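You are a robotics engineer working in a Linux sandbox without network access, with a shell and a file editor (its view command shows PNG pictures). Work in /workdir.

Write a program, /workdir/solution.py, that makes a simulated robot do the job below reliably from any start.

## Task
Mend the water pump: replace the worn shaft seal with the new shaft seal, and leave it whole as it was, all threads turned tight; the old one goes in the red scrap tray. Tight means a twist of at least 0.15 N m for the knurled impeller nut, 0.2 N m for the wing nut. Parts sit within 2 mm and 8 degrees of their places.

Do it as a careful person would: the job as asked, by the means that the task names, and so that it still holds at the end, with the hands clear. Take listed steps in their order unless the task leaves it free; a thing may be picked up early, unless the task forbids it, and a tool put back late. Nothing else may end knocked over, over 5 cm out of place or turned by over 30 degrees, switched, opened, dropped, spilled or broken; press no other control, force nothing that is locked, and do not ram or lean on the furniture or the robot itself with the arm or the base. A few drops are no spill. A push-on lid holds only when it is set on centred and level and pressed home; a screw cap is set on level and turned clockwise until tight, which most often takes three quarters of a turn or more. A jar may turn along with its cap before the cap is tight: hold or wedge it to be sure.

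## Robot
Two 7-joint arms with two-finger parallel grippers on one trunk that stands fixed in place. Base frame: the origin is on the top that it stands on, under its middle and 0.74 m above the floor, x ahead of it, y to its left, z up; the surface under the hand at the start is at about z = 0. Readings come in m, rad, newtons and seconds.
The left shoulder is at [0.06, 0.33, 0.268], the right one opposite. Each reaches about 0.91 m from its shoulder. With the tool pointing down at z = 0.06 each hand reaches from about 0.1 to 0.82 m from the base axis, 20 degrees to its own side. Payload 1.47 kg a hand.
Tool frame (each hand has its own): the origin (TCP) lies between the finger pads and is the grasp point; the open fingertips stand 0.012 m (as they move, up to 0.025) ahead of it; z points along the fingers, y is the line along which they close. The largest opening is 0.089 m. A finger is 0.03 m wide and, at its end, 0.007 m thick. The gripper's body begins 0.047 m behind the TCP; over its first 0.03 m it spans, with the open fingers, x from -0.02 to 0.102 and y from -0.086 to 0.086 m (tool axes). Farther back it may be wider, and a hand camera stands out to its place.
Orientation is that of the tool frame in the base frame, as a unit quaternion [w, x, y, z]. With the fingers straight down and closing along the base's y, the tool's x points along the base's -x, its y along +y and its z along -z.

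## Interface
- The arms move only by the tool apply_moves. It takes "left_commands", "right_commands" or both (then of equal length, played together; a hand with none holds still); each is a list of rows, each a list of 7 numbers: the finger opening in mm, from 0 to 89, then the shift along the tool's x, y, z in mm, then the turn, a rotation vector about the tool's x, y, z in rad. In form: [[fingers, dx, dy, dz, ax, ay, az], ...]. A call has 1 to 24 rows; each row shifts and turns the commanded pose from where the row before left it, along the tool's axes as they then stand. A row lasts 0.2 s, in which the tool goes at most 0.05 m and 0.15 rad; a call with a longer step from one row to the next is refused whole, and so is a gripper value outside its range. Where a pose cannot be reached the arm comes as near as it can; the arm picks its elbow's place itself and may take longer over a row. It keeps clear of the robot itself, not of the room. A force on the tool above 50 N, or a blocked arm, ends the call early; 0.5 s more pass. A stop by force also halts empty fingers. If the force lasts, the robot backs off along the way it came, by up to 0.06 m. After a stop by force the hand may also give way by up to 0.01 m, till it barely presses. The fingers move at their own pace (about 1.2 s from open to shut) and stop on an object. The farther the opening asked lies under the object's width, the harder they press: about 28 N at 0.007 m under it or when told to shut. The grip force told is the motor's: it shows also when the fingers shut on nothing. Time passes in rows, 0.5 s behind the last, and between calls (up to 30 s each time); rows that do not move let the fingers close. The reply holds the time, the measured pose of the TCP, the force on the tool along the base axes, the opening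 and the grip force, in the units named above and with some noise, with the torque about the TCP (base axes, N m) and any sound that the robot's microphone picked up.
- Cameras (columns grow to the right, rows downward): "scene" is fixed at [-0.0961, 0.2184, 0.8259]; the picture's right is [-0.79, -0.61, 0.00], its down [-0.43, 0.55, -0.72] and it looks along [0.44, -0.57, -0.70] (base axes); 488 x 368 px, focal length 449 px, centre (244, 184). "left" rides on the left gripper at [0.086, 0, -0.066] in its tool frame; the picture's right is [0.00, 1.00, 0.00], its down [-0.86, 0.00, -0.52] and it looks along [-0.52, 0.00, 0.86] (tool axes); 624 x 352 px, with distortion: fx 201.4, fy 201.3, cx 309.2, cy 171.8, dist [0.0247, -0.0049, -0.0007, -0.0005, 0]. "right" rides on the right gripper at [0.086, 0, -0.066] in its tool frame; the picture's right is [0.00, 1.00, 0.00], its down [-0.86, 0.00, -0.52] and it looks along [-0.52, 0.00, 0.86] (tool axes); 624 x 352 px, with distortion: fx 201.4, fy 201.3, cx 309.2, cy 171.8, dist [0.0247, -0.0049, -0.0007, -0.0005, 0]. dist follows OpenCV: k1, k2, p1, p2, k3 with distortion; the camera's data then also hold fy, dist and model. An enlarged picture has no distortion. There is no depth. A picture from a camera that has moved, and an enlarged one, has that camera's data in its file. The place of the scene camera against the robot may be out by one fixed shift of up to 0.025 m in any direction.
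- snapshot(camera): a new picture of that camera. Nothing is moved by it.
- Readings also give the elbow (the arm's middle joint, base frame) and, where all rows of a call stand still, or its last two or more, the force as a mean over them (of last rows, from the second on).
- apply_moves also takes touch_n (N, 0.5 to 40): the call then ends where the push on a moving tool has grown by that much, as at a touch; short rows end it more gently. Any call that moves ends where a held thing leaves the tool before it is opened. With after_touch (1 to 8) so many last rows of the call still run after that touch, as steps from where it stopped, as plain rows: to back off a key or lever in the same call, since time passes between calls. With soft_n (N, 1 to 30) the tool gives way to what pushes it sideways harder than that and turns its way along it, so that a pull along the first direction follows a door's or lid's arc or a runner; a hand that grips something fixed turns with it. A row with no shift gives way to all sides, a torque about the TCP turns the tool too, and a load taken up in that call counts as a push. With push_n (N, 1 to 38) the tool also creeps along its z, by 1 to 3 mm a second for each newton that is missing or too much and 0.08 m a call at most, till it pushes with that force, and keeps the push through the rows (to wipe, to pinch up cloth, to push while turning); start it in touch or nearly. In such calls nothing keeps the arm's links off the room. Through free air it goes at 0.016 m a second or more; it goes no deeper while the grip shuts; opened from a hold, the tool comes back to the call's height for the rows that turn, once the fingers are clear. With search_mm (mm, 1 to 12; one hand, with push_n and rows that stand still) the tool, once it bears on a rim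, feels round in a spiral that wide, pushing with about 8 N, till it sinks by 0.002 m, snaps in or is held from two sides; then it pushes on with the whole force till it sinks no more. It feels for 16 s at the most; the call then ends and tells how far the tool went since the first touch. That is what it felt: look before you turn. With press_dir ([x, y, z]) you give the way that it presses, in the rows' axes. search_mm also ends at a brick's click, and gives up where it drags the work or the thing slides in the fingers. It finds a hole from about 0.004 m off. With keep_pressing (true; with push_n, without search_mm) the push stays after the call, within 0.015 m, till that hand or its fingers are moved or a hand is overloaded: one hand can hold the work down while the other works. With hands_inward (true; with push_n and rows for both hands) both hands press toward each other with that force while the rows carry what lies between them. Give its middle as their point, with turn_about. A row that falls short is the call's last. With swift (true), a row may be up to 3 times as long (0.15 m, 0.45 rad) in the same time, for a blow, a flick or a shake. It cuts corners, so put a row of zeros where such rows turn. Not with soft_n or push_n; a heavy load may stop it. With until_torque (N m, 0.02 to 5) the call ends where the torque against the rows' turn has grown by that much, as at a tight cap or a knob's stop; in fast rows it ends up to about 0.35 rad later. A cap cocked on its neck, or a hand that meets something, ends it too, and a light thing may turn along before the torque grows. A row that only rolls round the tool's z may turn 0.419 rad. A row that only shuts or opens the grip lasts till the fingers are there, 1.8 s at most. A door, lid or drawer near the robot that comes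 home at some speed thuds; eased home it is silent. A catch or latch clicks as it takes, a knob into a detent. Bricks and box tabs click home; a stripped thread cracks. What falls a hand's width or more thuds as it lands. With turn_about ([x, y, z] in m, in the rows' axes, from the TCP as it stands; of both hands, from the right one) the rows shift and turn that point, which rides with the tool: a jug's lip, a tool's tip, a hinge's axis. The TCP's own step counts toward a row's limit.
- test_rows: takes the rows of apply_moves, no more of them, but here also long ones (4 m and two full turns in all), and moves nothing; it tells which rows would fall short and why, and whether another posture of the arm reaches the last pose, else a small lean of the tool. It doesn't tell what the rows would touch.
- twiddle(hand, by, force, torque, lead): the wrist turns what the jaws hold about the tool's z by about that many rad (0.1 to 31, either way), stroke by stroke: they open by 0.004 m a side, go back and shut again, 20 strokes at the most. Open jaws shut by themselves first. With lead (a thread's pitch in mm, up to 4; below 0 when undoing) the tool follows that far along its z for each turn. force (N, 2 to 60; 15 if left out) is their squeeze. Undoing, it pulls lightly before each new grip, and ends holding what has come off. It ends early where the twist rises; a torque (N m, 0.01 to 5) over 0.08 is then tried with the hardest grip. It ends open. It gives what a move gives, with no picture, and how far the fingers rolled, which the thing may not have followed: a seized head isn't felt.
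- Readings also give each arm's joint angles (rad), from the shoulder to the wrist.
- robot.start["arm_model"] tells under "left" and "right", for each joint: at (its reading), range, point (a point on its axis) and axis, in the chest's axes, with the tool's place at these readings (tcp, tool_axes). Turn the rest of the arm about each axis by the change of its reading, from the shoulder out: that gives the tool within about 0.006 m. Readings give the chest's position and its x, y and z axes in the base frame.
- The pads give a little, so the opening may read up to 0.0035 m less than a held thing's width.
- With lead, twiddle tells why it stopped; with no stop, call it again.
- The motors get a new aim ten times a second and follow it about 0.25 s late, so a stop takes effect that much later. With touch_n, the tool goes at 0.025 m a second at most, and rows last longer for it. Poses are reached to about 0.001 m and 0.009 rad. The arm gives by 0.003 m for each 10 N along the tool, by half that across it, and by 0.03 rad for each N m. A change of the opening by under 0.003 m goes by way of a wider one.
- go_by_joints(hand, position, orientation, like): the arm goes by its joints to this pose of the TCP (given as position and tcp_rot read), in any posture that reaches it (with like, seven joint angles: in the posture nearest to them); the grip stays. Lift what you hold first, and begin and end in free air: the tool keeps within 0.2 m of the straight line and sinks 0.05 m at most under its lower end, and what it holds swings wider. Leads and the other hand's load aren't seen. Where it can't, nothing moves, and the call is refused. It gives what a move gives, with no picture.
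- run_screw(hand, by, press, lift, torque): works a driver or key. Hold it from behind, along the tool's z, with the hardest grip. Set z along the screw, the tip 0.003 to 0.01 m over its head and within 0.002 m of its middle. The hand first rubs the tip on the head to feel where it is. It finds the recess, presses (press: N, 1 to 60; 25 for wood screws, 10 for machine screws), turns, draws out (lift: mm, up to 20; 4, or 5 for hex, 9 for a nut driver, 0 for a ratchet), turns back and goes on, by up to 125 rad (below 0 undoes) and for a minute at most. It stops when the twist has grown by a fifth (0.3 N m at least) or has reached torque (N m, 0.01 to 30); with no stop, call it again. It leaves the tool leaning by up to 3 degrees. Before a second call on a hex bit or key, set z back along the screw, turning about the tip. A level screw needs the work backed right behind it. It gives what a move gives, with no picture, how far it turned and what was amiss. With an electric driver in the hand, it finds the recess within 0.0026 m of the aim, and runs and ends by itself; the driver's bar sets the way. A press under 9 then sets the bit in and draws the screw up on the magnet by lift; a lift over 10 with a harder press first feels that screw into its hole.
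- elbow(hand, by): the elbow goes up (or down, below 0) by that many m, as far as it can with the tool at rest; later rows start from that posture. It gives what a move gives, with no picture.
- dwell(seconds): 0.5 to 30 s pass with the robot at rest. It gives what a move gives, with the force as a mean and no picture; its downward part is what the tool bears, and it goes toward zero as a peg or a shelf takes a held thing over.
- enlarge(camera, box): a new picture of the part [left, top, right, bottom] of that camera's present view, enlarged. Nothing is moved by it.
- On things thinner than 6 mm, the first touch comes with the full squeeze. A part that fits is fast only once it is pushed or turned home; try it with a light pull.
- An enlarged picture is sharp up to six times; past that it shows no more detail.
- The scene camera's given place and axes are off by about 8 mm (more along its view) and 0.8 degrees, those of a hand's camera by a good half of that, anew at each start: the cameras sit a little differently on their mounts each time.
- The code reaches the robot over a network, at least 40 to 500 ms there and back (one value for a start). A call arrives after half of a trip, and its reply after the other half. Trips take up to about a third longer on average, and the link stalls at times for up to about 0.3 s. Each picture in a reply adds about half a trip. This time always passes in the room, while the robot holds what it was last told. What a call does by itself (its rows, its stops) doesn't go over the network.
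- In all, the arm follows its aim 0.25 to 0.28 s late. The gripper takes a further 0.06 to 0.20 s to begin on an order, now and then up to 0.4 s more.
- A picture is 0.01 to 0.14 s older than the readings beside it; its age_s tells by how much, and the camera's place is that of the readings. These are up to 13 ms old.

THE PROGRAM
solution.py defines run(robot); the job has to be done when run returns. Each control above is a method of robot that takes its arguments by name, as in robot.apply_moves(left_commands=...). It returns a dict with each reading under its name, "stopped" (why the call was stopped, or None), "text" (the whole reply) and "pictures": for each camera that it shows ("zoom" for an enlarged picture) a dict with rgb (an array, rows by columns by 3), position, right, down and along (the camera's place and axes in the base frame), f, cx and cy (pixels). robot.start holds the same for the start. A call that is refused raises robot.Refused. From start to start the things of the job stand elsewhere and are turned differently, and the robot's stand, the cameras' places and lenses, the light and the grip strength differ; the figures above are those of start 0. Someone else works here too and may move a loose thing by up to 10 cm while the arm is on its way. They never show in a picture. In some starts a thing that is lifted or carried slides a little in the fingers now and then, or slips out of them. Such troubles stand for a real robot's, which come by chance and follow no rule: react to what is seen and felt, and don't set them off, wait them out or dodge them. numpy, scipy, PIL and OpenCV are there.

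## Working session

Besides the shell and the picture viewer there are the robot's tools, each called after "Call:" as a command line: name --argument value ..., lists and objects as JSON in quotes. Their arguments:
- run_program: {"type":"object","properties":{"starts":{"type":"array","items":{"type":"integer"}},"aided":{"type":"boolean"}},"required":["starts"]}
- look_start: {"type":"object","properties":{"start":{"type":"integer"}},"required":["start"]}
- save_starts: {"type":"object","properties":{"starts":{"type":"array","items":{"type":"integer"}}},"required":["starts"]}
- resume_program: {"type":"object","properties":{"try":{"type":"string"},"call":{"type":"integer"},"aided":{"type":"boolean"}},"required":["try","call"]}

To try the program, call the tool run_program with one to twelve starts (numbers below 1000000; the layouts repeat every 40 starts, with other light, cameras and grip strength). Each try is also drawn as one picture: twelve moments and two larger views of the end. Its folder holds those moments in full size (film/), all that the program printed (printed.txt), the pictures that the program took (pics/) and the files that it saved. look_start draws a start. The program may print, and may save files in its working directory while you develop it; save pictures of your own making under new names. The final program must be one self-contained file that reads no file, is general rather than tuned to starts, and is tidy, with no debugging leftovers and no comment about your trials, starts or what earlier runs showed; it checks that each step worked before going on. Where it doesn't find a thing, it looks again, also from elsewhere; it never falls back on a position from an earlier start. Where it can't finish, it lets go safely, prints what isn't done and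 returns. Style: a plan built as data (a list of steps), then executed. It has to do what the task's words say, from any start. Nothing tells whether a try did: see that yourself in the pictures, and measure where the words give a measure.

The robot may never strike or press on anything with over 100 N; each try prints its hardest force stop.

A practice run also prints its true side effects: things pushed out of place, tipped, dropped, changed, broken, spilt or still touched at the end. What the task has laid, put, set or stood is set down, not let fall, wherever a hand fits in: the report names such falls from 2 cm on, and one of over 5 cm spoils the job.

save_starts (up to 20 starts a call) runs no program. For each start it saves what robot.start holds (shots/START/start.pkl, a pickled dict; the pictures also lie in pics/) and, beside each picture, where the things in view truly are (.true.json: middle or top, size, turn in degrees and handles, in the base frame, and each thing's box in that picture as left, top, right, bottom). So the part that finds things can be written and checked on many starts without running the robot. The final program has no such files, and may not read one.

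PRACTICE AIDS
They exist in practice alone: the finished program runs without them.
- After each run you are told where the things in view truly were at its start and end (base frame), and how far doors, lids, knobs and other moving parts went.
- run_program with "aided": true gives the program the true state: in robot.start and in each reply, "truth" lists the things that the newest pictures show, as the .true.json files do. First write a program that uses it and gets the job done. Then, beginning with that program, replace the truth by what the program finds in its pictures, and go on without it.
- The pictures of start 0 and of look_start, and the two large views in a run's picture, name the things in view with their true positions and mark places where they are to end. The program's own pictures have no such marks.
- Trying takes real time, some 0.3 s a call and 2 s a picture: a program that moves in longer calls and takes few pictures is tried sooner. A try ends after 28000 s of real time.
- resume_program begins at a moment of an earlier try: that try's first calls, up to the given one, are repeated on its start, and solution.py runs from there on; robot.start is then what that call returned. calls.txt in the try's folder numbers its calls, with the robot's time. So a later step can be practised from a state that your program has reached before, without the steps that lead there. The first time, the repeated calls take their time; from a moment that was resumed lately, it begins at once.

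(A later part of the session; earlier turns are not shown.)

```bash
cd /workdir; sed -n 270,520p src/f_job.py; cat src/g_plan.py; cat dev/trace.py; cat build.sh
```

```text
            if not self.spot(part, place, 0.008):
                part.state = "lost"
            elif apart(place, part.place) < 0.003 and abs(part.yaw - yaw) < 0.15:
                turn = part.yaw - yaw if part.flat else 0.0
                self.close_on(part, Stance(stance.place + part.place - place, stance.yaw + turn, stance.tilt))
                part.state = "hand"
                self.arm.go(self.arm.stance.higher(HOVER), step=0.02)
                return self.check_hold()
        raise Trouble(f"the {part.name} does not stay where it is seen")

    def lower(self, stance, state):
        """Bring the held part down until it stands, and let it go."""
        arm, hold = self.arm, self.hold
        self.travel(stance.higher(0.02))
        arm.settle(stance.higher(0.02))
        arm.go(stance.higher(0.008), step=0.005, rest=0, touch_n=3) or arm.go(stance.higher(-0.008), step=0.002, rest=0, touch_n=2.5)
        self.check_hold()
        floor = TRAY_FLOOR if state == "tray" else 0.0
        self.let_go(state, at(arm.tcp + arm.tool.apply(hold.foot), floor))

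    def park(self):
        """Stand the held part on a free place of the table."""
        hold, part = self.hold, self.hold.part
        points = np.concatenate([hand_points(part.opening), hold.points()])
        for place in islice(self.bench.free_places(part), 8):
            options = [(hold.stance(place, self.arm.facing(place, twist)), 0.4 * abs(twist)) for twist in TWISTS]
            stance = self.best_stance(options, points)
            if stance:
                self.lower(stance, "table")
                if not self.spot(part, part.place, 0.01):
                    self.search(part)
                return
        raise Trouble(f"there is no free place for the {part.name}")

    # -------- on the pump

    def grip_on_pump(self, part, twist):
        """Shut the fingers on a part that sits on the pump, with the wrist at or near a twist."""
        arm, bench = self.arm, self.bench
        arm.opening = part.opening
        for _ in range(3):
            seat = bench.seat(part)
            self.travel(Stance(at(seat, max(part.seat + part.grip + 0.032, 0.16)), arm.facing(seat, twist)))
            if self.spot(part, seat, 0.005) and apart(part.place, seat) < 0.002:
                break
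            self.overlook(bench.pump, 0.2)
            if self.check_pump() and self.spot(part, seat, 0.005):
                break
        else:
            raise Trouble(f"the {part.name} is not to be seen on the pump")
        part.place = seat
        if part.flat:
            twist = nearest(arm.facing(seat) - part.yaw, np.sign(twist) * (MOST_TWIST - PI / 2), PI)
        else:
            part.yaw = bench.pump_yaw
        self.close_on(part, Stance(seat + [0, 0, part.grip], arm.facing(seat, twist)))

    def regrip(self, nut, turn):
        """Open the fingers, turn the wrist back, and take the nut again."""
        arm, hold, self.hold = self.arm, self.hold, None
        arm.opening = nut.opening
        arm.send(arm.still() + (arm.rolling(turn) if turn else []))
        self.shut(nut, Stance(self.bench.seat(nut) + [0, 0, nut.grip], arm.stance.yaw))
        self.hold = Hold(nut, np.array([0, 0, nut.grip]), hold.turn, 0.0)

    def turn(self, nut, angle, step=MOST_ROLL, **options):
        """Turn the gripped nut, counter-clockwise for a positive angle, and keep count."""
        before = self.arm.stance.yaw
        stopped = self.arm.send(self.arm.rolling(angle, step), **options)
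        nut.turns = np.clip(nut.turns + (self.arm.stance.yaw - before) / (2 * PI), 0.0, THREAD / PITCH)
        self.check_hold()
        return stopped

    def comes_off(self, pull, rows):
        """Pull lightly at the gripped nut, and tell whether it comes along."""
        before = self.arm.tcp[2]
        self.arm.send(self.arm.still(rows), push_n=pull, press_dir=UP)
        self.check_hold()
        return self.arm.tcp[2] > before + 0.004

    def unscrew(self, nut):
        arm = self.arm
        self.grip_on_pump(nut, nut.stroke / 2)
        for _ in range(int(2.5 * THREAD / PITCH * 2 * PI / nut.stroke)):
            before = arm.tcp[2]
            self.turn(nut, arm.twist + nut.stroke / 2, push_n=3, press_dir=UP)
            if arm.tcp[2] > before + 0.006 or (nut.turns > THREAD / PITCH - 0.4 and self.comes_off(4, 3)):
                return
            self.regrip(nut, -nut.stroke)
        raise Trouble(f"the {nut.name} does not come off")

    def lift_off(self, part):
        """Take a part off the pump, straight up."""
        if part.stroke:
            self.unscrew(part)
        else:
            self.grip_on_pump(part, self.arm.facing(self.bench.pump) - nearest(self.bench.pump_yaw, self.arm.facing(self.bench.pump), PI))
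        clear = self.arm.stance.level(max(part.guide + 0.008 + part.grip, self.arm.tcp[2]))
        if self.arm.go(clear, step=0.005, touch_n=14):
            raise Trouble(f"the {part.name} sticks")
        part.state = "hand"
        self.check_hold()

    def seated(self):
        """The stance in which the held part sits on the pump."""
        arm, hold, seat = self.arm, self.hold, self.bench.seat(self.hold.part)
        if hold.part.stroke:
            return hold.stance(seat, arm.facing(seat, -hold.part.stroke / 2), 0.0)
        yaw = nearest(self.bench.pump_yaw - hold.turn, arm.facing(seat))
        return hold.stance(seat, yaw if abs(arm.facing(seat) - yaw) < 2.0 else nearest(yaw, arm.facing(seat), PI), 0.0)

    def insert(self, part):
        """Lower the held part over its shaft or studs, feel for them if need be, and press it home."""
        arm, bench = self.arm, self.bench
        part.turns = THREAD / PITCH if part.stroke else 0.0
        for _ in range(3):
            self.overlook(bench.pump, 0.2, 0.05, arm.facing(bench.pump) - self.seated().yaw)
            if self.check_pump():
                break
        seated = self.seated()
        over = seated.higher(part.guide + 0.005 - bench.seat(part)[2])
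        self.travel(over.higher(0.012))
        arm.settle(over.higher(0.012))
        if not arm.go(over, step=0.005, rest=0, touch_n=3):
            arm.settle(over)
            arm.go(seated.higher(-0.004), step=0.004, rest=0, touch_n=3)
        if not part.stroke and arm.tcp[2] > seated.place[2] + 0.0012:
            arm.go(arm.stance.level(seated.place[2] - 0.004), step=0.003, rest=0, touch_n=8)
        self.check_hold()
        if arm.tcp[2] > seated.place[2] + 0.0015:
            arm.send(arm.still(8), push_n=5 if part.stroke else 10, search_mm=4)
        if not part.stroke:
            arm.send(arm.still(6), push_n=14)
        self.check_hold()
        if arm.tcp[2] > seated.place[2] + 0.002:
            raise Trouble(f"the {part.name} does not go on")
        self.hold.foot = arm.tool.inv().apply(bench.seat(part) - arm.tcp)

    def start_thread(self, nut):
        """Give a nut its first turn about its own axis, and feel that the thread has taken."""
        arm, seat, start = self.arm, self.bench.seat(nut), self.arm.stance.yaw
        angle = min(PI, nut.stroke / 2 - arm.twist)
        yaws = np.linspace(start, start - angle, MOST_ROWS + 1)[1:]
        arm.send(arm.rows([self.hold.stance(seat, yaw, 0.0).level(arm.aim[0][2]) for yaw in yaws]), push_n=4)
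        if self.comes_off(3, 3):
            raise Trouble(f"the {nut.name} has not caught its thread")
        nut.state, nut.turns = "pump", nut.turns - angle / (2 * PI)
        self.regrip(nut, PI)

    def screw_down(self, nut):
        """Run a nut down its thread and tighten it."""
        arm = self.arm
        for _ in range(int(3 * THREAD / PITCH * 2 * PI / nut.stroke)):
            if nut.stroke / 2 - arm.twist < 0.3:
                self.regrip(nut, nut.stroke)
            left, free = nut.stroke / 2 - arm.twist, (nut.turns - 0.15) * 2 * PI
            if free > 0.3:
                stopped = self.turn(nut, -min(left, free), push_n=3, until_torque=0.14)
            else:
                stopped = self.turn(nut, -min(left, 2.5), 0.11, push_n=3, until_torque=0.12)
            if stopped:
                self.regrip(nut, (PI if nut.flat else 2.0) if arm.twist > 0.9 else 0.0)
                if self.turn(nut, -0.9, 0.04, until_torque=nut.torque):
                    self.turn(nut, -nut.nip, 0.04, until_torque=0.15)
                    nut.turns = 0.0
                    return
        raise Trouble(f"the {nut.name} does not get tight")

    # -------- the steps of the plan

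    def take_off(self, part):
        if part.state == "pump":
            self.lift_off(part)
        if part.state == "hand":
            self.park()
        if part.state == "lost":
            self.search(part)

    def scrap(self, part):
        arm, bench = self.arm, self.bench
        if part.state == "pump":
            self.lift_off(part)
        if part.state in ("table", "lost"):
            self.pick_up(part)
        if part.state == "hand":
            self.check_tray()
            spots = [(placed(np.array([x, y, TRAY_FLOOR]), bench.tray, bench.tray_yaw), np.hypot(x, y))
                     for x in (0.0, 0.012, -0.012) for y in (0.0, 0.012, -0.012, 0.02, -0.02)]
            yaws = [nearest(bench.tray_yaw, arm.facing(bench.tray), PI / 2) + turn for turn in np.arange(-2, 3) * PI / 4]
            options = [(self.hold.stance(spot + [0, 0, rise], yaw), 30 * off + 0.3 * abs(arm.facing(spot) - yaw) + 300 * rise)
                       for (spot, off), yaw, rise in product(spots, yaws, (0.0, 0.008))]
            stance = self.best_stance(options, np.concatenate([hand_points(part.opening), self.hold.points()]))
            if stance is None:
                raise Trouble("there is no room for the hand in the tray")
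            self.lower(stance, "tray")
        if not self.spot(part, part.place, 0.012):
            raise Trouble(f"the {part.name} is not to be seen in the tray")

    def put_on(self, part):
        for _ in range(3):
            if part.state in ("table", "lost"):
                self.pick_up(part)
            if part.state == "hand" and (abs(self.hold.tilt) > 0.04 or abs(self.hold.foot[0]) > 0.003):
                self.park()
        if part.state == "hand":
            self.insert(part)
            if part.stroke:
                self.start_thread(part)
        elif part.stroke:
            self.grip_on_pump(part, -part.stroke / 2)
        if part.stroke:
            self.screw_down(part)
        if self.hold:
            self.let_go("pump", self.bench.seat(part))
        seat = self.bench.seat(part)
        if not self.spot(part, seat, 0.005) or apart(part.place, seat) > 0.0015:
            raise Trouble(f"the {part.name} is not seen to sit in its place")

    def stand_back(self):
        self.overlook(self.bench.pump + [0.0, -0.1, 0.0], WIDE_HEIGHT)

    def recover(self):
        """After trouble: leave the hand empty and in free air, and note what became of its part."""
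        arm, hold = self.arm, self.hold
        arm.aim_here()
        if hold and hold.part.state == "hand":
            if arm.gap > hold.part.width / 2 and arm.go(arm.stance.higher(0.03), step=0.005, touch_n=7):
                hold.part.state = "pump"
            elif arm.gap > hold.part.width / 2:
                return self.park()
            else:
                hold.part.state, hold.part.place = "lost", at(arm.tcp, 0.0)
        self.hold = None
        arm.open(hold.part.opening if hold else max(arm.opening, min(arm.gap + 10, 89), 30))
        if arm.tcp[2] < 0.25:
            arm.go(arm.stance.higher(HOVER), step=0.02)


# ---------------------------------------------------------------- the plan

PLAN = [
    ("make room for the right arm", Job.make_room, None),
    ("find the pump", Job.find_pump, None),
    ("find the tray and the new seal", Job.survey, None),
    ("take off the first wing nut", Job.take_off, "first wing nut"),
    ("take off the second wing nut", Job.take_off, "second wing nut"),
    ("take off the cover", Job.take_off, "cover"),
    ("take off the knurled nut", Job.take_off, "knurled nut"),
    ("take off the impeller", Job.take_off, "impeller"),
    ("put the worn seal in the red tray", Job.scrap, "worn seal"),
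    ("fit the new seal", Job.put_on, "new seal"),
    ("fit the impeller", Job.put_on, "impeller"),
    ("screw the knurled nut on tight", Job.put_on, "knurled nut"),
    ("fit the cover", Job.put_on, "cover"),
    ("screw the first wing nut on tight", Job.put_on, "first wing nut"),
    ("screw the second wing nut on tight", Job.put_on, "second wing nut"),
    ("take the hand clear", Job.stand_back, None),
]
ATTEMPTS = 4


def carry_out(job, skill, part, troubles):
    """Do one step, with a new attempt after each trouble. Tells whether it is done."""
    for attempt in range(ATTEMPTS + 1):
        try:
            if attempt:
                job.recover()
            if attempt < ATTEMPTS:
                skill(job, *([job.bench.parts[part]] if part else []))
                return True
        except troubles as trouble:
            print(f"Trouble: {trouble}.")
    return False


def run(robot):
    job = Job(robot)
    for number, (_, skill, part) in enumerate(PLAN):
        if not carry_out(job, skill, part, (Trouble, robot.Refused)):
            print("Not done: " + "; ".join(words for words, _, _ in PLAN[number:]) + ".")
            return
    print("The new seal is in, the pump is closed and tight, and the worn seal lies in the red tray.")


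# ======== dev tracer (never in the final file)
import time as _time, pickle as _pickle, traceback as _tb, functools as _ft
_LOG=open('log.txt','w',buffering=1); _D=[0]; _T=[0.0]; _TRUTH=[None]; _N=[0]; _JOB=[None]; _VIEWS=[]
def _say(*a): print('%6.1f'%_T[0],' '*_D[0],*a,file=_LOG)
def _f(x):
    if isinstance(x,Part): return x.name
    if isinstance(x,Stance): return 'S(%s y%.0f t%.0f)'%(_f(x.place),np.degrees(x.yaw),np.degrees(x.tilt))
    if isinstance(x,np.ndarray): return str(np.round(x*1000,1).tolist()) if x.size<=6 else 'arr'
    if isinstance(x,(float,np.floating)): return '%.3f'%x
    if isinstance(x,(tuple,list)): return '('+','.join(_f(y) for y in x[:7])+')'
    if isinstance(x,(str,int,bool,np.bool_)) or x is None: return str(x)
    return type(x).__name__
_NAMES={'first wing nut':'wing nut','second wing nut':'wing nut','cover':'pump cover','knurled nut':'knurled','impeller':'brass impeller','worn seal':'worn','new seal':'new shaft'}
def _true(part,near):
    c=[t for t in _TRUTH[0] or [] if _NAMES[part.name] in t['name'] and 'foot_top_z' in t]
    if not c: return ''
    t=min(c,key=lambda t:apart(t['centre'],near))
    return 'TRUE %s foot %.0f yaw %s tilt %s'%(_f(np.array(t['centre'])),t['foot_top_z'][0]*1000,t['yaw'],t.get('tilt'))
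def _wrap(cls,name,quiet=False):
    fn=getattr(cls,name)
    @_ft.wraps(fn)
    def w(self,*a,**k):
        if not quiet: _say('>',name,*map(_f,a))
        _D[0]+=1
        try: r=fn(self,*a,**k)
        except Trouble as e:
            if not getattr(e,'said',0): _say('!! TROUBLE',e); e.said=1
            raise
        finally: _D[0]-=1
        if name=='spot': _say('< spot',a[0].name,'near',_f(a[1]),r,_f(a[0].place),'yaw %.1f'%np.degrees(a[0].yaw),_true(a[0],a[1]),'pic',len(_VIEWS)-1)
        elif name=='measure_pump': _say('< measure',r,_f(self.bench.pump),'%.2f'%np.degrees(self.bench.pump_yaw),_f(self.arm.mount.error))
        elif name=='survey': _say('< tray',_f(self.bench.tray),'%.0f'%np.degrees(self.bench.tray_yaw)); cv2.imwrite('map.png',np.stack([self.bench.bare*80.,np.sqrt(np.minimum(self.bench.heights(self.bench.grid.points(),0.),.3)/.3)*255,0*self.bench.others],-1)[::-1,::-1])
        elif name=='close_on': _say('< hold',_f(self.hold.foot),'gap %.1f'%self.arm.gap)
        elif name=='turn': _say('< turn',_f(a[1]),r,'turns %.2f'%a[0].turns)
        elif r is not None: _say('<',name,_f(r))
        return r
    setattr(cls,name,w)
for _n,_v in list(vars(Job).items()):
    if callable(_v) and not _n.startswith('_') and _n not in ('tool_points','route','check_hold','wide_views','near_views','grip_options','shut','seated'):
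        _wrap(Job,_n,_n in('spot','turn','best_stance','regrip'))
def _peek(name):
    fn=getattr(Job,name)
    def w(self,*a,**k):
        h=self.hold; arm=self.arm; foot=arm.tcp+arm.tool.apply(h.foot)
        v=arm.zoom(foot+[0,0,h.part.height/2],min(h.part.radius,.045)+.012)
        r=see_held(v,h.part,foot,arm.stance.yaw+h.turn)
        c=[t for t in _TRUTH[0] or [] if _NAMES[h.part.name] in t['name'] and 'foot_top_z' in t]
        t=min(c,key=lambda t:np.linalg.norm(t['centre']-foot)) if c else None
        _say('PEEK',h.part.name,'seen',r and (_f(arm.tool.inv().apply(r[0]-foot)),'lean %.1f'%np.degrees(r[1])),'true',t and (_f(arm.tool.inv().apply(np.array(t['centre'])-[0,0,h.part.height/2]-foot)),t.get('tilt')),'pic',len(_VIEWS)-1)
        return fn(self,*a,**k)
    setattr(Job,name,w)
_peek('lower'); _peek('insert')
_cf=colour_fits
def colour_fits(view,part,foot):
    radius,z=part.rims[0]; face=0.8*radius if part.marks is None else 0.7*part.rims[-1][0]
    _say('   tint',part.name,'%.2f'%np.median(blueness(view.sample(view.project(ring(face,z)[:,0]+foot)))),'match',np.round([outline_match(view,placed(ring(*r),foot)) for r in part.rims],2))
    return _cf(view,part,foot)
_vinit=View.__init__
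def _vi(self,picture,tcp,mount):
    _vinit(self,picture,tcp,mount)
    if picture is _LASTPIC[0]:
        _pickle.dump(dict(pic=picture,tcp=tcp,error=mount.error,place=mount.place,axes=mount.axes.as_quat(),truth=_TRUTH[0],t=_T[0]),open('v%03d.pkl'%len(_VIEWS),'wb')); _VIEWS.append(1)
View.__init__=_vi; _LASTPIC=[None]
class _Proxy:
    def __init__(s,r): s._r=r; s.start=r.start; s.Refused=r.Refused
    def __getattr__(s,name):
        fn=getattr(s._r,name)
        def call(**k):
            t0=_time.time()
            try: r=fn(**k)
            except Exception as e: _say('REFUSED',name,e); raise
            if name!='test_rows': _N[0]+=1
            if r.get('pictures'):
                _TRUTH[0]=r.get('truth'); _LASTPIC[0]=list(r['pictures'].values())[-1]
            if 'right_position' in r and name!='test_rows':
                _T[0]=r['t']; rows=k.get('right_commands',[])
                w,x,y,z=r['right_tcp_rot']; m=Rotation.from_quat([x,y,z,w]).as_matrix()
                ex=' | '.join(l for l in r['text'].split('\n') if not l.startswith(('t:','left','right_','chest','right joints')))
                ex=ex.replace('the commanded pose is now the measured one','').replace('(right hand)','').split('; the commanded pose now')[0]
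                _say('  #%d'%_N[0],name[:5],len(rows),' '.join('%s=%s'%(a[:5],b) for a,b in k.items() if a in('touch_n','push_n','until_torque','search_mm')),'p',_f(np.array(r['right_position'])),'y%.0f l%.1f'%(np.degrees(np.arctan2(m[0,1],-m[1,1])),np.degrees(np.arccos(min(1,-m[2,2])))),'F',r['right_force'],'T',r['right_torque'][2],'w%.1f g%.0f'%(r['right_finger_gap']*1000,r['right_grasp_force']),'J3 %.1f J7 %.1f'%(r['right_joint angles'][2],r['right_joint angles'][6]),ex[:200])
            elif name=='test_rows' and 'fall short' in r['text']: _say('  test',r['text'][:200].replace('\n',' '))
            return r
        return call
_run=run
def run(robot):
    try: (globals().get('dev_run') or _run)(_Proxy(robot))
    except Exception: _say(_tb.format_exc()); raise
    _say('END')
#!/bin/bash
# build.sh -> final file; build.sh dev [extra.py] -> with tracer
cd /workdir; cat src/[a-z]_*.py > solution.py
if [ "$1" = dev ]; then cat dev/trace.py $2 >> solution.py; fi
python3 -m pyflakes solution.py 2>/dev/null; python3 -c "import ast;ast.parse(open('solution.py').read())"; wc -l solution.py
```

```bash
cd /workdir; for s in 0 4 6 13 15 17 22 27 31 34 36 38; do echo "=== $s"; grep -E "PEEK|TROUBLE" runs/021_start$s/log.txt | cut -c1-190; done
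```

```text
=== 0
 143.1   PEEK first wing nut seen None true ('[0.7, -0.5, -0.4]', 0) pic 14
 261.9   PEEK second wing nut seen None true ('[0.7, 0.2, 0.0]', 0) pic 17
 290.0   PEEK cover seen ('[-0.3, -0.0, -0.0]', 'lean -0.6') true ('[0.3, -0.3, 0.6]', 0) pic 22
 389.4   PEEK knurled nut seen ('[-0.3, -0.2, 0.2]', 'lean -0.7') true ('[-0.4, 0.2, 0.1]', 0) pic 25
 414.5   PEEK impeller seen ('[-2.6, 0.0, 1.7]', 'lean -0.3') true ('[-0.5, 0.0, -0.2]', 0) pic 28
 442.5  PEEK worn seal seen ('[-1.9, 0.1, 1.4]', 'lean 0.9') true ('[0.1, -0.5, -0.3]', 0) pic 32
 462.4   PEEK new seal seen ('[-2.4, 0.2, 2.1]', 'lean 0.2') true ('[0.5, -0.0, 0.5]', 0) pic 35
 487.0  PEEK new seal seen ('[-2.7, 0.1, 2.1]', 'lean 0.0') true ('[0.6, 0.3, 0.2]', 0) pic 38
 521.2  PEEK impeller seen ('[-2.2, 0.1, 1.8]', 'lean -0.1') true ('[0.5, 0.3, 0.1]', 0) pic 42
 552.2  PEEK knurled nut seen ('[-1.6, 0.1, 1.0]', 'lean 0.1') true ('[0.4, 0.6, -0.2]', 0) pic 46
 660.6  PEEK cover seen ('[-0.8, -0.0, 0.1]', 'lean -0.7') true ('[0.1, -0.5, -0.5]', 0) pic 50
 690.4  PEEK first wing nut seen None true ('[0.7, -0.6, -0.1]', 0) pic 54
 821.6  PEEK second wing nut seen None true ('[0.1, -0.3, -0.4]', 0) pic 58
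=== 4
 156.2   PEEK first wing nut seen None true ('[-0.3, 0.5, -0.2]', 0) pic 14
 277.9   PEEK second wing nut seen None true ('[0.1, -0.4, -0.5]', 0) pic 17
 310.2   PEEK cover seen ('[-0.2, 0.0, -0.2]', 'lean -0.3') true ('[-0.2, 0.3, 0.4]', 0) pic 22
 414.7   PEEK knurled nut seen ('[-1.9, 0.0, 1.7]', 'lean 0.0') true ('[-0.6, 0.4, 1.3]', 0) pic 25
 443.6   PEEK impeller seen ('[-2.4, -0.0, 1.3]', 'lean -0.4') true ('[0.4, -0.3, -0.3]', 0) pic 28
 476.5  PEEK worn seal seen ('[-2.3, -0.0, 1.6]', 'lean 0.3') true ('[1.1, -0.5, -0.0]', 0) pic 32
 497.0    !! TROUBLE a pose is out of reach
 514.1   PEEK new seal seen ('[-2.9, 0.0, 2.3]', 'lean -0.2') true ('[0.5, -0.1, 0.3]', 0) pic 36
 545.4  PEEK new seal seen ('[-2.6, 0.1, 1.5]', 'lean 0.2') true ('[-0.4, 0.2, 0.3]', 0) pic 39
 582.8  PEEK impeller seen ('[-2.0, 0.0, 1.9]', 'lean 0.1') true ('[1.2, -0.5, -0.3]', 0) pic 43
 617.5  PEEK knurled nut seen ('[-1.2, 0.0, 0.2]', 'lean 0.1') true ('[0.7, 0.8, 0.3]', 0) pic 47
 734.3  PEEK cover seen ('[-1.0, -0.1, 0.2]', 'lean -0.5') true ('[-0.2, -0.6, -0.0]', 0) pic 51
 767.5  PEEK first wing nut seen None true ('[0.4, -0.1, 0.2]', 0) pic 55
 908.0  PEEK second wing nut seen None true ('[-0.1, -0.4, -0.4]', 0) pic 59
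=== 6
 148.0   PEEK first wing nut seen None true ('[-0.0, -0.0, -0.4]', 1) pic 14
 269.0   PEEK second wing nut seen None true ('[-0.2, -0.3, 0.5]', 1) pic 17
 292.8   PEEK cover seen ('[-0.5, -0.0, -0.0]', 'lean -0.5') true ('[-0.6, -0.0, 0.3]', 0) pic 20
 392.3   PEEK knurled nut seen ('[-1.9, -0.1, 1.7]', 'lean -1.9') true ('[-0.1, -0.1, 0.5]', 1) pic 23
 416.2   PEEK impeller seen ('[-1.3, -0.2, 1.1]', 'lean 1.0') true ('[-0.4, 0.0, 0.1]', 0) pic 26
 444.1  PEEK worn seal seen ('[-1.6, -0.1, 1.2]', 'lean 1.3') true ('[0.1, -0.1, 0.3]', 0) pic 30
 465.8  PEEK new seal seen ('[-1.9, -0.1, 2.0]', 'lean 0.3') true ('[0.8, -0.3, -0.2]', 0) pic 33
 503.0  PEEK impeller seen ('[-1.4, -0.1, 1.7]', 'lean 0.4') true ('[1.2, 0.0, -0.2]', 0) pic 37
 537.7  PEEK knurled nut seen ('[-1.5, -0.1, 1.2]', 'lean -0.4') true ('[0.3, 0.2, -0.2]', 0) pic 41
 647.0  PEEK cover seen ('[-1.0, -0.0, 0.1]', 'lean -0.5') true ('[-0.3, 0.1, 0.2]', 0) pic 45
 679.5  PEEK first wing nut seen None true ('[0.9, -0.3, -1.2]', 0) pic 49
 812.5  PEEK second wing nut seen None true ('[0.5, 0.3, -0.2]', 0) pic 53
=== 13
 165.1   PEEK first wing nut seen None true ('[0.1, -0.2, 0.0]', 0) pic 14
 302.9   PEEK second wing nut seen None true ('[0.3, -0.1, -0.3]', 0) pic 17
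 339.0   PEEK cover seen ('[-0.1, 0.2, 0.0]', 'lean -0.5') true ('[-0.1, 0.4, -0.0]', 0) pic 22
 450.0   PEEK knurled nut seen ('[-2.2, 0.0, 1.5]', 'lean -2.2') true ('[-0.4, -0.2, -0.1]', 0) pic 25
 481.2   PEEK impeller seen ('[-1.4, 0.1, 0.9]', 'lean 0.2') true ('[0.3, -0.3, -0.2]', 0) pic 28
 519.1    PEEK worn seal seen ('[-2.5, -0.0, 1.9]', 'lean 0.0') true ('[0.1, -0.4, -0.2]', 0) pic 32
 556.6    PEEK worn seal seen ('[-2.6, 0.1, 1.8]', 'lean -0.0') true ('[0.2, 0.7, -0.6]', 1) pic 36
 594.1    PEEK worn seal seen ('[-2.6, -0.0, 1.9]', 'lean -0.2') true ('[0.2, 0.0, 0.4]', 0) pic 40
 630.1    PEEK worn seal seen ('[-2.0, 0.0, 1.8]', 'lean -0.1') true ('[0.6, -0.0, -0.2]', 0) pic 44
=== 15
 150.9   PEEK first wing nut seen None true ('[0.3, -0.5, 0.6]', 1) pic 14
 155.3     !! TROUBLE stopped in row 8 (right hand): the held thing left the tool; the commanded pose is now the measured one
 276.8   PEEK second wing nut seen None true ('[-0.7, 0.5, -1.3]', 1) pic 23
 308.9   PEEK cover seen ('[-0.2, -0.0, 0.3]', 'lean -0.1') true ('[-0.7, 0.0, 0.2]', 0) pic 28
 411.6   PEEK knurled nut seen ('[-2.7, 0.1, 1.0]', 'lean -1.8') true ('[-0.9, -0.2, -0.3]', 1) pic 31
 439.2   PEEK impeller seen ('[-1.9, 0.0, 1.9]', 'lean 0.7') true ('[-0.2, 0.2, -0.0]', 0) pic 34
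 470.5  PEEK worn seal seen ('[-2.6, -0.0, 2.0]', 'lean 0.7') true ('[-0.3, -0.6, -0.9]', 0) pic 38
 491.9   PEEK new seal seen ('[-3.2, 0.0, 3.0]', 'lean -0.0') true ('[0.9, 0.0, -0.1]', 0) pic 41
 523.0  PEEK new seal seen ('[-3.1, 0.1, 2.5]', 'lean -0.5') true ('[0.2, 0.3, -0.3]', 0) pic 44
 539.4   !! TROUBLE the new seal does not go on
 541.8    PEEK new seal seen ('[-3.5, 0.0, 0.2]', 'lean -2.8') true ('[-0.9, 0.2, -1.9]', 3) pic 46
 564.6  PEEK new seal seen ('[-3.5, 0.0, 2.6]', 'lean -1.9') true ('[0.4, -0.3, -0.6]', 0) pic 49
 597.4  PEEK impeller seen ('[-3.1, 0.0, 2.0]', 'lean -0.9') true ('[-0.1, -0.2, -0.0]', 0) pic 53
 631.2  PEEK knurled nut seen ('[-0.9, 0.1, 0.5]', 'lean 0.1') true ('[0.7, 0.1, -0.3]', 0) pic 57
 750.6  PEEK cover seen ('[-4.6, 0.1, 3.4]', 'lean 0.1') true ('[0.3, 0.5, -0.6]', 0) pic 64
 769.5   !! TROUBLE there is no room to take the first wing nut
 773.3   !! TROUBLE there is no room to take the first wing nut
 776.1   !! TROUBLE there is no room to take the first wing nut
 777.6   !! TROUBLE there is no room to take the first wing nut
=== 17
 147.8   PEEK first wing nut seen None true ('[0.5, -0.4, 10.7]', 0) pic 22
 149.4     !! TROUBLE stopped in row 1 (right hand): the held thing left the tool; the commanded pose is now the measured one
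 263.2   PEEK second wing nut seen None true ('[-0.3, -0.4, -0.1]', 0) pic 28
 290.9   !! TROUBLE the cover sticks
 306.0   !! TROUBLE the cover sticks
 321.6   PEEK cover seen ('[-0.1, 0.1, 0.8]', 'lean 0.8') true ('[-0.5, -0.2, 0.7]', 1) pic 39
 424.2   PEEK knurled nut seen ('[-3.6, 0.1, 3.0]', 'lean -1.3') true ('[-0.7, -0.3, 0.5]', 1) pic 42
 450.2   PEEK impeller seen ('[-2.1, 0.1, 1.7]', 'lean -0.0') true ('[-0.2, 0.2, 0.5]', 0) pic 45
 479.1  PEEK worn seal seen ('[-2.0, -0.0, 1.7]', 'lean 0.2') true ('[0.1, -0.2, -0.7]', 1) pic 49
 505.0   PEEK new seal seen ('[-1.9, -0.1, 2.1]', 'lean -0.0') true ('[0.6, -0.4, 0.3]', 0) pic 52
 531.3  PEEK new seal seen ('[-1.8, -0.1, 1.7]', 'lean -0.0') true ('[0.9, 0.0, -0.6]', 0) pic 55
 566.1  PEEK impeller seen ('[-2.0, -0.0, 1.8]', 'lean 0.1') true ('[0.2, -0.2, 0.2]', 0) pic 59
 603.4  PEEK knurled nut seen ('[-1.6, 0.1, 0.8]', 'lean 0.2') true ('[-0.0, 0.3, 0.2]', 0) pic 63
 714.6  PEEK cover seen ('[-0.5, 0.0, 0.5]', 'lean -0.1') true ('[-0.9, 0.0, -0.2]', 0) pic 67
 871.1  PEEK second wing nut seen None true ('[0.0, 0.3, -0.5]', 0) pic 74
=== 22
 148.8   PEEK first wing nut seen None true ('[-0.5, -0.0, -0.3]', 0) pic 14
 268.2   PEEK second wing nut seen None true ('[0.8, -0.3, -0.4]', 0) pic 17
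 299.9   PEEK cover seen ('[-0.3, -0.2, 0.4]', 'lean -0.7') true ('[-0.2, 0.5, -0.5]', 0) pic 22
 402.8   PEEK knurled nut seen ('[-1.2, -0.1, 0.4]', 'lean -1.5') true ('[0.0, 0.4, -0.1]', 0) pic 25
 430.1   PEEK impeller seen ('[-1.6, -0.1, 1.4]', 'lean 0.2') true ('[-0.1, -0.3, 0.2]', 0) pic 28
 462.3  PEEK worn seal seen ('[-2.3, -0.0, 2.0]', 'lean 0.2') true ('[0.0, -0.3, -0.7]', 0) pic 32
 487.1    !! TROUBLE the fingers did not get the new seal
 516.5  PEEK new seal seen ('[-2.0, -0.0, 1.8]', 'lean 0.2') true ('[1.1, 0.3, 0.2]', 0) pic 39
 554.7  PEEK impeller seen ('[-2.1, -0.1, 1.7]', 'lean 0.0') true ('[-0.5, -0.0, 0.3]', 0) pic 43
 586.8  PEEK knurled nut seen ('[-1.4, -0.1, 0.9]', 'lean -0.2') true ('[0.1, -0.6, 0.4]', 0) pic 47
 703.7  PEEK cover seen ('[-0.7, -0.3, 0.5]', 'lean -0.5') true ('[-0.5, -0.1, 0.5]', 0) pic 51
 734.6  PEEK first wing nut seen None true ('[0.6, -0.4, -0.6]', 0) pic 55
 873.1  PEEK second wing nut seen None true ('[-0.4, 0.2, -0.6]', 0) pic 59
=== 27
 145.2   PEEK first wing nut seen None true ('[0.4, 0.2, -0.5]', 0) pic 14
 258.0   PEEK second wing nut seen None true ('[0.2, -0.7, 0.8]', 0) pic 17
 287.6   PEEK cover seen ('[-0.5, 0.1, 0.3]', 'lean -0.8') true ('[-0.8, 0.2, -0.4]', 0) pic 22
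 388.0   PEEK knurled nut seen ('[-1.1, -0.1, -0.6]', 'lean 0.6') true ('[-0.4, 0.2, -0.5]', 0) pic 25
 413.5   PEEK impeller seen ('[-1.9, 0.1, 1.6]', 'lean -0.1') true ('[0.5, 0.4, -0.3]', 0) pic 28
 442.1  PEEK worn seal seen ('[-2.5, 0.2, 1.7]', 'lean 0.1') true ('[-0.1, -0.3, -0.1]', 0) pic 32
 467.5   PEEK new seal seen ('[-2.9, 0.2, 2.5]', 'lean -0.3') true ('[0.6, 0.3, -0.1]', 0) pic 35
 474.6    !! TROUBLE stopped in row 1 (right hand): the held thing left the tool; the commanded pose is now the measured one
 493.5   PEEK new seal seen ('[-2.6, 0.2, 2.0]', 'lean -0.1') true ('[0.3, -0.0, 0.2]', 0) pic 39
 516.0  PEEK new seal seen ('[-2.5, 0.2, 2.0]', 'lean -0.2') true ('[0.4, -0.5, -0.4]', 0) pic 42
 547.2  PEEK impeller seen ('[-2.1, 0.3, 1.8]', 'lean -0.3') true ('[0.0, 0.3, 0.4]', 0) pic 46
 577.1   !! TROUBLE the knurled nut has left the fingers
 593.6  PEEK knurled nut seen ('[-2.1, 0.2, 1.6]', 'lean -0.6') true ('[-0.1, 0.6, -0.2]', 0) pic 53
 705.4  PEEK cover seen ('[-0.6, 0.0, 0.5]', 'lean -0.8') true ('[0.0, -0.3, 0.5]', 0) pic 57
 735.5   PEEK first wing nut seen None true ('[0.2, 0.2, 0.4]', 1) pic 61
 753.7  PEEK first wing nut seen None true ('[0.4, -0.4, 0.4]', 1) pic 64
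 905.7   PEEK second wing nut seen None true ('[0.1, -0.4, -0.2]', 0) pic 68
 923.1  PEEK second wing nut seen None true ('[0.5, 0.1, -0.1]', 1) pic 71
=== 31
 139.2   PEEK first wing nut seen None true ('[-0.4, -0.4, 0.7]', 0) pic 14
 259.8   PEEK second wing nut seen None true ('[-0.0, -0.4, -0.5]', 1) pic 17
 286.4   PEEK cover seen ('[-0.1, -0.1, 0.1]', 'lean -0.6') true ('[0.3, -0.2, -0.1]', 0) pic 22
 385.9   PEEK knurled nut seen ('[-0.2, -0.2, 1.2]', 'lean -0.9') true ('[0.6, 0.2, 0.6]', 0) pic 25
 409.9   PEEK impeller seen ('[-2.0, -0.2, 1.2]', 'lean 0.2') true ('[-0.3, -0.5, 0.2]', 1) pic 28
 438.1  PEEK worn seal seen ('[-2.2, -0.0, 1.6]', 'lean 0.5') true ('[-0.8, -0.5, 0.5]', 0) pic 32
 457.6    !! TROUBLE the fingers did not get the new seal
 476.3   PEEK new seal seen ('[-2.6, -0.0, 1.7]', 'lean 0.4') true ('[-0.6, 0.1, -0.4]', 0) pic 39
 497.4  PEEK new seal seen ('[-8.2, 0.6, 8.8]', 'lean 0.6') true ('[0.3, -0.2, 0.5]', 0) pic 42
 529.2  PEEK impeller seen ('[-2.0, -0.0, 1.6]', 'lean -0.1') true ('[0.1, 0.5, -0.3]', 0) pic 46
 558.9  PEEK knurled nut seen ('[-1.2, -0.1, 0.9]', 'lean -0.1') true ('[0.1, -0.0, 0.5]', 0) pic 50
 665.0  PEEK cover seen ('[-0.4, -0.5, 0.4]', 'lean -0.5') true ('[-0.4, -0.5, 0.6]', 0) pic 54
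 694.4  PEEK first wing nut seen None true ('[0.1, 0.3, 0.2]', 0) pic 58
 824.9   PEEK second wing nut seen None true ('[0.9, -0.2, -0.2]', 1) pic 62
 842.0  PEEK second wing nut seen None true ('[-0.2, -0.2, -0.4]', 0) pic 65
=== 34
 152.6   PEEK first wing nut seen None true ('[0.3, -0.6, 0.4]', 0) pic 14
 280.5   PEEK second wing nut seen None true ('[-0.7, -0.2, 0.9]', 1) pic 17
 316.1   PEEK cover seen ('[-0.5, 0.0, 0.1]', 'lean -0.2') true ('[0.0, -0.7, -0.1]', 1) pic 22
 420.6   PEEK knurled nut seen ('[-0.5, 0.1, 0.5]', 'lean 0.5') true ('[-0.1, 0.3, 0.1]', 0) pic 25
 448.2   PEEK impeller seen ('[-2.0, 0.2, 1.0]', 'lean 0.0') true ('[0.1, -0.0, 0.3]', 0) pic 28
 481.0  PEEK worn seal seen ('[-2.1, 0.1, 1.3]', 'lean 0.4') true ('[0.2, -0.2, 0.5]', 0) pic 32
 506.1   PEEK new seal seen ('[-1.1, 0.2, -0.8]', 'lean -3.6') true ('[0.8, 0.2, -0.7]', 0) pic 35
 537.0  PEEK new seal seen ('[-2.5, 0.1, 1.5]', 'lean 0.0') true ('[0.4, -0.1, -0.4]', 0) pic 38
 569.7  PEEK impeller seen ('[-2.1, 0.1, 1.6]', 'lean -0.0') true ('[0.5, 0.1, 0.1]', 0) pic 42
 609.2  PEEK knurled nut seen ('[-1.3, 0.2, 0.6]', 'lean -0.2') true ('[0.0, -0.0, -0.0]', 0) pic 46
 725.9  PEEK cover seen ('[-0.2, -0.1, 0.1]', 'lean -0.6') true ('[0.2, -1.0, 0.4]', 0) pic 50
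 757.5  PEEK first wing nut seen None true ('[0.2, -0.3, -0.5]', 0) pic 54
 902.6  PEEK second wing nut seen None true ('[0.5, -0.2, -0.4]', 0) pic 58
=== 36
 155.7   PEEK first wing nut seen None true ('[0.3, 0.1, 0.3]', 0) pic 14
 284.0   PEEK second wing nut seen None true ('[-1.3, -0.1, 0.5]', 0) pic 17
 316.5   PEEK cover seen ('[-0.5, -0.1, 0.0]', 'lean -0.5') true ('[0.0, 0.0, -0.3]', 0) pic 22
 421.3   PEEK knurled nut seen ('[-1.8, 0.1, 1.0]', 'lean 0.3') true ('[-0.2, 0.6, 0.4]', 0) pic 25
 449.4   PEEK impeller seen ('[-1.5, 0.2, 1.1]', 'lean 0.2') true ('[-0.3, 0.1, 0.1]', 0) pic 28
 484.3  PEEK worn seal seen ('[-2.8, 0.2, 2.2]', 'lean -0.9') true ('[0.2, -0.7, -0.3]', 0) pic 32
 511.8   PEEK new seal seen ('[-2.1, 0.1, 1.7]', 'lean 0.3') true ('[0.2, -0.3, 0.3]', 0) pic 35
 538.5  PEEK new seal seen ('[-2.7, 0.2, 2.2]', 'lean 0.0') true ('[0.4, 0.1, 0.5]', 0) pic 38
 568.4    !! TROUBLE a pose is out of reach
 570.5   !! TROUBLE a pose is out of reach
 572.5   !! TROUBLE a pose is out of reach
 574.6   !! TROUBLE a pose is out of reach
 576.7   !! TROUBLE a pose is out of reach
=== 38
 170.1   PEEK first wing nut seen None true ('[0.5, -0.2, 0.4]', 0) pic 22
 294.4   PEEK second wing nut seen ('[17.9, 0.4, 1.6]', 'lean -4.1') true ('[-0.2, -0.6, 0.3]', 0) pic 25
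 329.5   PEEK cover seen ('[-0.3, -0.0, 1.0]', 'lean -0.3') true ('[0.3, -0.2, -1.1]', 0) pic 30
 435.5   PEEK knurled nut seen ('[-3.0, -0.1, 2.7]', 'lean -2.0') true ('[-0.6, -0.0, 0.7]', 0) pic 33
 465.6   PEEK impeller seen ('[-1.9, -0.1, 1.4]', 'lean 0.4') true ('[-0.3, 0.4, -0.7]', 0) pic 36
 500.0  PEEK worn seal seen ('[-2.2, -0.1, 1.9]', 'lean 0.6') true ('[-0.8, 0.0, 0.1]', 0) pic 40
 536.5  PEEK new seal seen ('[-1.9, -0.1, 1.5]', 'lean -0.1') true ('[-0.5, -0.1, 0.1]', 0) pic 43
 584.4  PEEK impeller seen ('[-2.4, -0.1, 2.0]', 'lean -0.4') true ('[0.3, -0.3, 0.5]', 0) pic 47
 626.6   !! TROUBLE the knurled nut has left the fingers
 646.4  PEEK knurled nut seen ('[-2.8, 0.0, 2.2]', 'lean -2.3') true ('[-0.3, 0.5, 0.1]', 0) pic 54
 772.8  PEEK cover seen ('[-0.2, -0.0, 0.4]', 'lean -0.6') true ('[0.2, 0.2, 0.3]', 0) pic 58
 809.4  PEEK first wing nut seen None true ('[-0.5, 0.4, 0.1]', 0) pic 62
 959.4   PEEK second wing nut seen None true ('[0.4, 0.0, -0.1]', 0) pic 66
 981.8  PEEK second wing nut seen None true ('[-0.8, 0.2, 0.2]', 0) pic 69
```

```bash
cd /workdir; show(){ awk -v a=$2 -v b=$3 '$1>=a && $1<=b' runs/021_start$1/log.txt | cut -c1-${4:-210}; }; echo == 15; show 15 138 175; echo == 17; show 17 138 170
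```

```text
== 15
 140.3       #64 apply 8 push_=3 p [253.6, -58.6, 150.8] y145 l0.3 F [4.9, 3.1, -3.6] T -0.03 w3.2 g18 J3 0.1 J7 -1.6 
 140.3    < turn 3.133 False turns 5.54
 143.9       #65 apply 9  p [252.3, -57.9, 152.4] y-36 l0.3 F [-1.0, -0.1, 1.0] T 0.03 w42.2 g0 J3 0.6 J7 1.3 
 145.8       #66 apply 2  p [252.7, -57.8, 151.3] y-35 l0.2 F [0.7, 2.8, -0.4] T -0.06 w3.1 g19 J3 0.6 J7 1.3 
 148.5       #67 apply 8 push_=3 p [252.3, -58.0, 153.6] y145 l0.2 F [-0.9, -0.7, 0.4] T 0.03 w3.1 g18 J3 0.1 J7 -1.6 
 148.5    < turn 3.133 False turns 6.00
 148.5    > comes_off 4 3
 149.8       #68 apply 3 push_=4 p [252.4, -58.8, 158.3] y145 l0.2 F [-0.4, 0.3, 0.2] T -0.02 w3.1 g19 J3 0.1 J7 -1.6 
 149.8    < comes_off True
 150.9     #69 apply 2 touch=14 p [252.5, -57.9, 162.1] y145 l0.2 F [-0.4, -0.2, -0.5] T -0.03 w3.1 g19 J3 0.1 J7 -1.6 
 150.9  > park
 150.9   < best_stance S([159.9, 24.1, 35.5] y74 t0)
 150.9   PEEK first wing nut seen None true ('[0.3, -0.5, 0.6]', 1) pic 14
 150.9   > lower S([159.9, 24.1, 35.5] y74 t0) table
 150.9    > travel S([159.9, 24.1, 55.5] y74 t0)
 153.0       #71 apply 1  p [252.4, -58.1, 164.3] y145 l0.2 F [0.4, -0.5, 0.1] T 0.01 w3.1 g19 J3 0.1 J7 -1.6 
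 155.3       #72 apply 9  p [189.1, 3.9, 164.0] y94 l0.0 F [1.4, 0.8, -0.3] T 0.01 w0.0 g16 J3 0.4 J7 -0.6 stopped in row 8 : the held thing left the tool; 
 155.3     !! TROUBLE stopped in row 8 (right hand): the held thing left the tool; the commanded pose is now the measured one
 155.3  > recover
 157.1     #73 apply 1  p [189.5, 3.8, 164.2] y94 l0.0 F [0.0, 0.1, -0.3] T 0.0 w42.3 g0 J3 0.4 J7 -0.6 
 158.6     #74 apply 4  p [190.3, 3.0, 210.6] y94 l0.1 F [0.0, 0.5, 0.6] T -0.01 w42.3 g0 J3 0.4 J7 -0.6 
 158.6  > search first wing nut
 158.6   > overlook [189.1, 3.9, 0.0] 0.270 0.020 0.000
 158.6    > travel S([181.9, -14.8, 270.0] y69 t0)
 160.4       #75 apply 5  p [181.2, -14.9, 271.0] y69 l0.2 F [0.2, 0.1, -0.6] T -0.02 w42.3 g0 J3 0.4 J7 -0.2 
 160.4   > pick_out first wing nut View [189.1, 3.9, 0.0] 0.130
 160.4    < spot first wing nut near [209.1, 92.7, 0.0] False [189.1, 3.9, 0.0] yaw -49.3 TRUE [215.0, 97.0, 7.0] foot -10 yaw -58.0 tilt 90 pic 16
 160.4    < spot first wing nut near [269.9, -115.3, 0.0] False [189.1, 3.9, 0.0] yaw -49.3 TRUE [253.0, -182.0, 120.0] foot 110 yaw -90.0 tilt 0 pic 17
 160.4    < spot first wing nut near [224.3, 87.1, 0.0] False [189.1, 3.9, 0.0] yaw -49.3 TRUE [215.0, 97.0, 7.0] foot -10 yaw -58.0 tilt 90 pic 18
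 160.4    < spot first wing nut near [248.3, -79.3, 0.0] False [189.1, 3.9, 0.0] yaw -49.3 TRUE [253.0, -182.0, 120.0] foot 110 yaw -90.0 tilt 0 pic 19
 160.4   < pick_out False
 160.4   > overlook [189.1, 3.9, 0.0] 0.270 0.020 1.500
 160.4    > travel S([170.0, 9.8, 270.0] y-14 t0)
 165.8       #81 apply 12  p [170.2, 9.9, 270.4] y-14 l0.1 F [0.9, -0.8, 0.0] T 0.04 w42.3 g0 J3 0.7 J7 1.2 
 165.8   > pick_out first wing nut View [189.1, 3.9, 0.0] 0.130
 165.8        tint first wing nut 0.02 match [0.37 0.82]
 165.8    < spot first wing nut near [249.1, -79.3, 0.0] True [248.6, -80.0, 0.0] yaw -24.7 TRUE [253.0, -182.0, 120.0] foot 110 yaw -90.0 tilt 0 pic 21
 165.8   < pick_out True
 165.8  > lift_off second wing nut
 165.8   > unscrew second wing nut
 165.8    > grip_on_pump second wing nut 1.571
 165.8     > travel S([253.1, -182.2, 177.5] y-53 t0)
 169.2        #84 apply 9  p [253.0, -182.6, 176.4] y-53 l0.3 F [0.3, 0.7, -0.1] T 0.01 w42.3 g0 J3 0.4 J7 1.3 
 169.2         tint second wing nut 0.02 match [0.75 0.83]
 169.2     < spot second wing nut near [253.1, -182.2, 110.0] True [253.0, -181.9, 110.0] yaw -51.6 TRUE [253.0, -182.0, 120.0] foot 110 yaw -90.0 tilt 0 pic 22
 169.2     > close_on second wing nut S([253.1, -182.2, 145.5] y-52 t0)
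 170.8        #86 apply 2  p [252.8, -182.8, 165.1] y-52 l0.2 F [0.1, 0.2, -0.8] T -0.01 w42.3 g0 J3 0.4 J7 1.3 
 171.8        #87 apply 1  p [253.2, -181.9, 165.5] y-51 l0.4 F [-0.1, 0.0, -0.5] T 0.04 w42.3 g0 J3 0.4 J7 1.2 
 173.5        #88 apply 5 touch=6 p [252.7, -182.2, 146.0] y-51 l0.2 F [0.2, -0.4, 0.2] T -0.04 w42.3 g0 J3 0.4 J7 1.2 
== 17
 138.2       #72 apply 8 push_=3 p [252.8, -107.8, 151.1] y139 l0.2 F [2.1, 1.4, -2.1] T -0.04 w3.1 g22 J3 -0.1 J7 -1.5 
 138.2    < turn 3.133 False turns 5.53
 141.2       #73 apply 9  p [253.6, -108.2, 153.4] y-41 l0.1 F [0.2, 0.9, 0.0] T -0.02 w42.1 g0 J3 0.6 J7 1.3 
 143.1       #74 apply 2  p [252.8, -107.5, 150.5] y-40 l0.1 F [-0.4, -0.4, -0.4] T 0.0 w3.3 g22 J3 0.6 J7 1.3 
 145.6       #75 apply 8 push_=3 p [254.2, -107.2, 153.3] y140 l0.2 F [-0.5, -0.8, 2.6] T 0.05 w3.3 g21 J3 -0.0 J7 -1.6 
 145.6    < turn 3.135 False turns 6.00
 145.6    > comes_off 4 3
 146.8       #76 apply 3 push_=4 p [253.8, -107.6, 157.7] y139 l0.1 F [1.0, -0.7, -0.3] T -0.02 w3.3 g22 J3 -0.0 J7 -1.6 
 146.8    < comes_off True
 147.8     #77 apply 2 touch=14 p [253.5, -108.0, 162.2] y139 l0.1 F [0.2, 0.4, 0.1] T 0.01 w4.0 g0 J3 -0.0 J7 -1.6 
 147.8  > park
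 147.8   < best_stance S([316.0, -28.1, 35.5] y50 t0)
 147.8   PEEK first wing nut seen None true ('[0.5, -0.4, 10.7]', 0) pic 22
 147.8   > lower S([316.0, -28.1, 35.5] y50 t0) table
 147.8    > travel S([316.0, -28.1, 55.5] y50 t0)
 149.4       #79 apply 1  p [253.5, -108.0, 162.1] y139 l0.1 F [0.0, -0.3, 0.5] T 0.0 w0.0 g19 J3 -0.0 J7 -1.6 stopped in row 1 : the held thing left the tool; 
 149.4     !! TROUBLE stopped in row 1 (right hand): the held thing left the tool; the commanded pose is now the measured one
 149.4  > recover
 150.8     #80 apply 1  p [253.5, -108.1, 161.9] y139 l0.1 F [-1.0, -0.8, 1.2] T -0.01 w41.4 g0 J3 -0.0 J7 -1.6 
 152.2     #81 apply 4  p [252.9, -108.8, 207.7] y139 l0.2 F [-0.1, 0.5, -0.2] T -0.01 w41.4 g0 J3 -0.0 J7 -1.6 
 152.2  > search first wing nut
 152.2   > overlook [253.3, -107.7, 116.0] 0.180
 152.2    > travel S([253.3, -107.7, 180.0] y49 t0)
 155.5       #82 apply 13  p [253.3, -107.9, 180.0] y49 l0.2 F [-0.1, -0.2, 0.8] T 0.02 w41.4 g0 J3 0.3 J7 -0.2 
 155.5       tint first wing nut -0.03 match [0.61 0.98]
 155.5   < spot first wing nut near [253.3, -107.7, 110.0] True [250.2, -111.2, 110.0] yaw -40.8 TRUE [253.0, -108.0, 126.0] foot 116 yaw -80.0 tilt 0 pic 23
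 155.5       tint first wing nut -0.03 match [0.64 0.99]
 155.5   < spot first wing nut near [253.3, -107.7, 112.0] True [251.1, -110.0, 112.0] yaw -40.8 TRUE [253.0, -108.0, 126.0] foot 116 yaw -80.0 tilt 0 pic 24
 155.5       tint first wing nut -0.04 match [0.66 0.99]
 155.5   < spot first wing nut near [253.3, -107.7, 114.0] True [252.0, -108.9, 114.0] yaw -40.3 TRUE [253.0, -108.0, 126.0] foot 116 yaw -80.0 tilt 0 pic 25
 155.5       tint first wing nut -0.03 match [0.67 0.99]
 155.5   < spot first wing nut near [253.3, -107.7, 116.0] True [253.0, -107.7, 116.0] yaw -40.3 TRUE [253.0, -108.0, 126.0] foot 116 yaw -80.0 tilt 0 pic 26
 155.5  > lift_off second wing nut
 155.5   > unscrew second wing nut
 155.5    > grip_on_pump second wing nut 1.571
 155.5     > travel S([253.1, -231.7, 177.5] y-63 t0)
 160.4        #87 apply 15  p [253.3, -232.0, 177.4] y-63 l0.1 F [0.5, 0.4, 0.5] T 0.01 w41.4 g0 J3 0.4 J7 1.2 
 160.4         tint second wing nut -0.02 match [0.74 0.87]
 160.4     < spot second wing nut near [253.1, -231.7, 110.0] True [253.2, -231.8, 110.0] yaw -51.0 TRUE [253.0, -232.0, 120.0] foot 110 yaw -90.0 tilt 0 pic 27
 160.4     > close_on second wing nut S([253.1, -231.7, 145.5] y-51 t0)
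 161.9        #89 apply 3  p [253.6, -231.4, 165.4] y-51 l0.1 F [-0.2, 0.1, 0.5] T 0.03 w41.4 g0 J3 0.4 J7 1.1 
 162.7        #90 apply 1  p [253.0, -232.3, 165.2] y-51 l0.2 F [-0.1, 0.3, -0.4] T -0.02 w41.4 g0 J3 0.4 J7 1.1 
 164.5        #91 apply 5 touch=6 p [252.9, -232.6, 145.6] y-51 l0.2 F [0.4, -0.1, -0.3] T 0.0 w41.4 g0 J3 0.4 J7 1.1 
 166.3        #92 apply 2  p [252.5, -231.5, 145.5] y-51 l0.2 F [-2.1, -2.7, -0.4] T 0.01 w3.4 g21 J3 0.4 J7 1.1 
 166.3     < hold [0.5, -0.0, 35.5] gap 3.4
 168.7       #93 apply 8 push_=3 p [252.9, -232.0, 146.0] y117 l0.5 F [1.3, -6.4, -1.1] T -0.01 w3.4 g22 J3 -0.3 J7 -1.4 
 168.7    < turn 2.933 False turns 0.47
```

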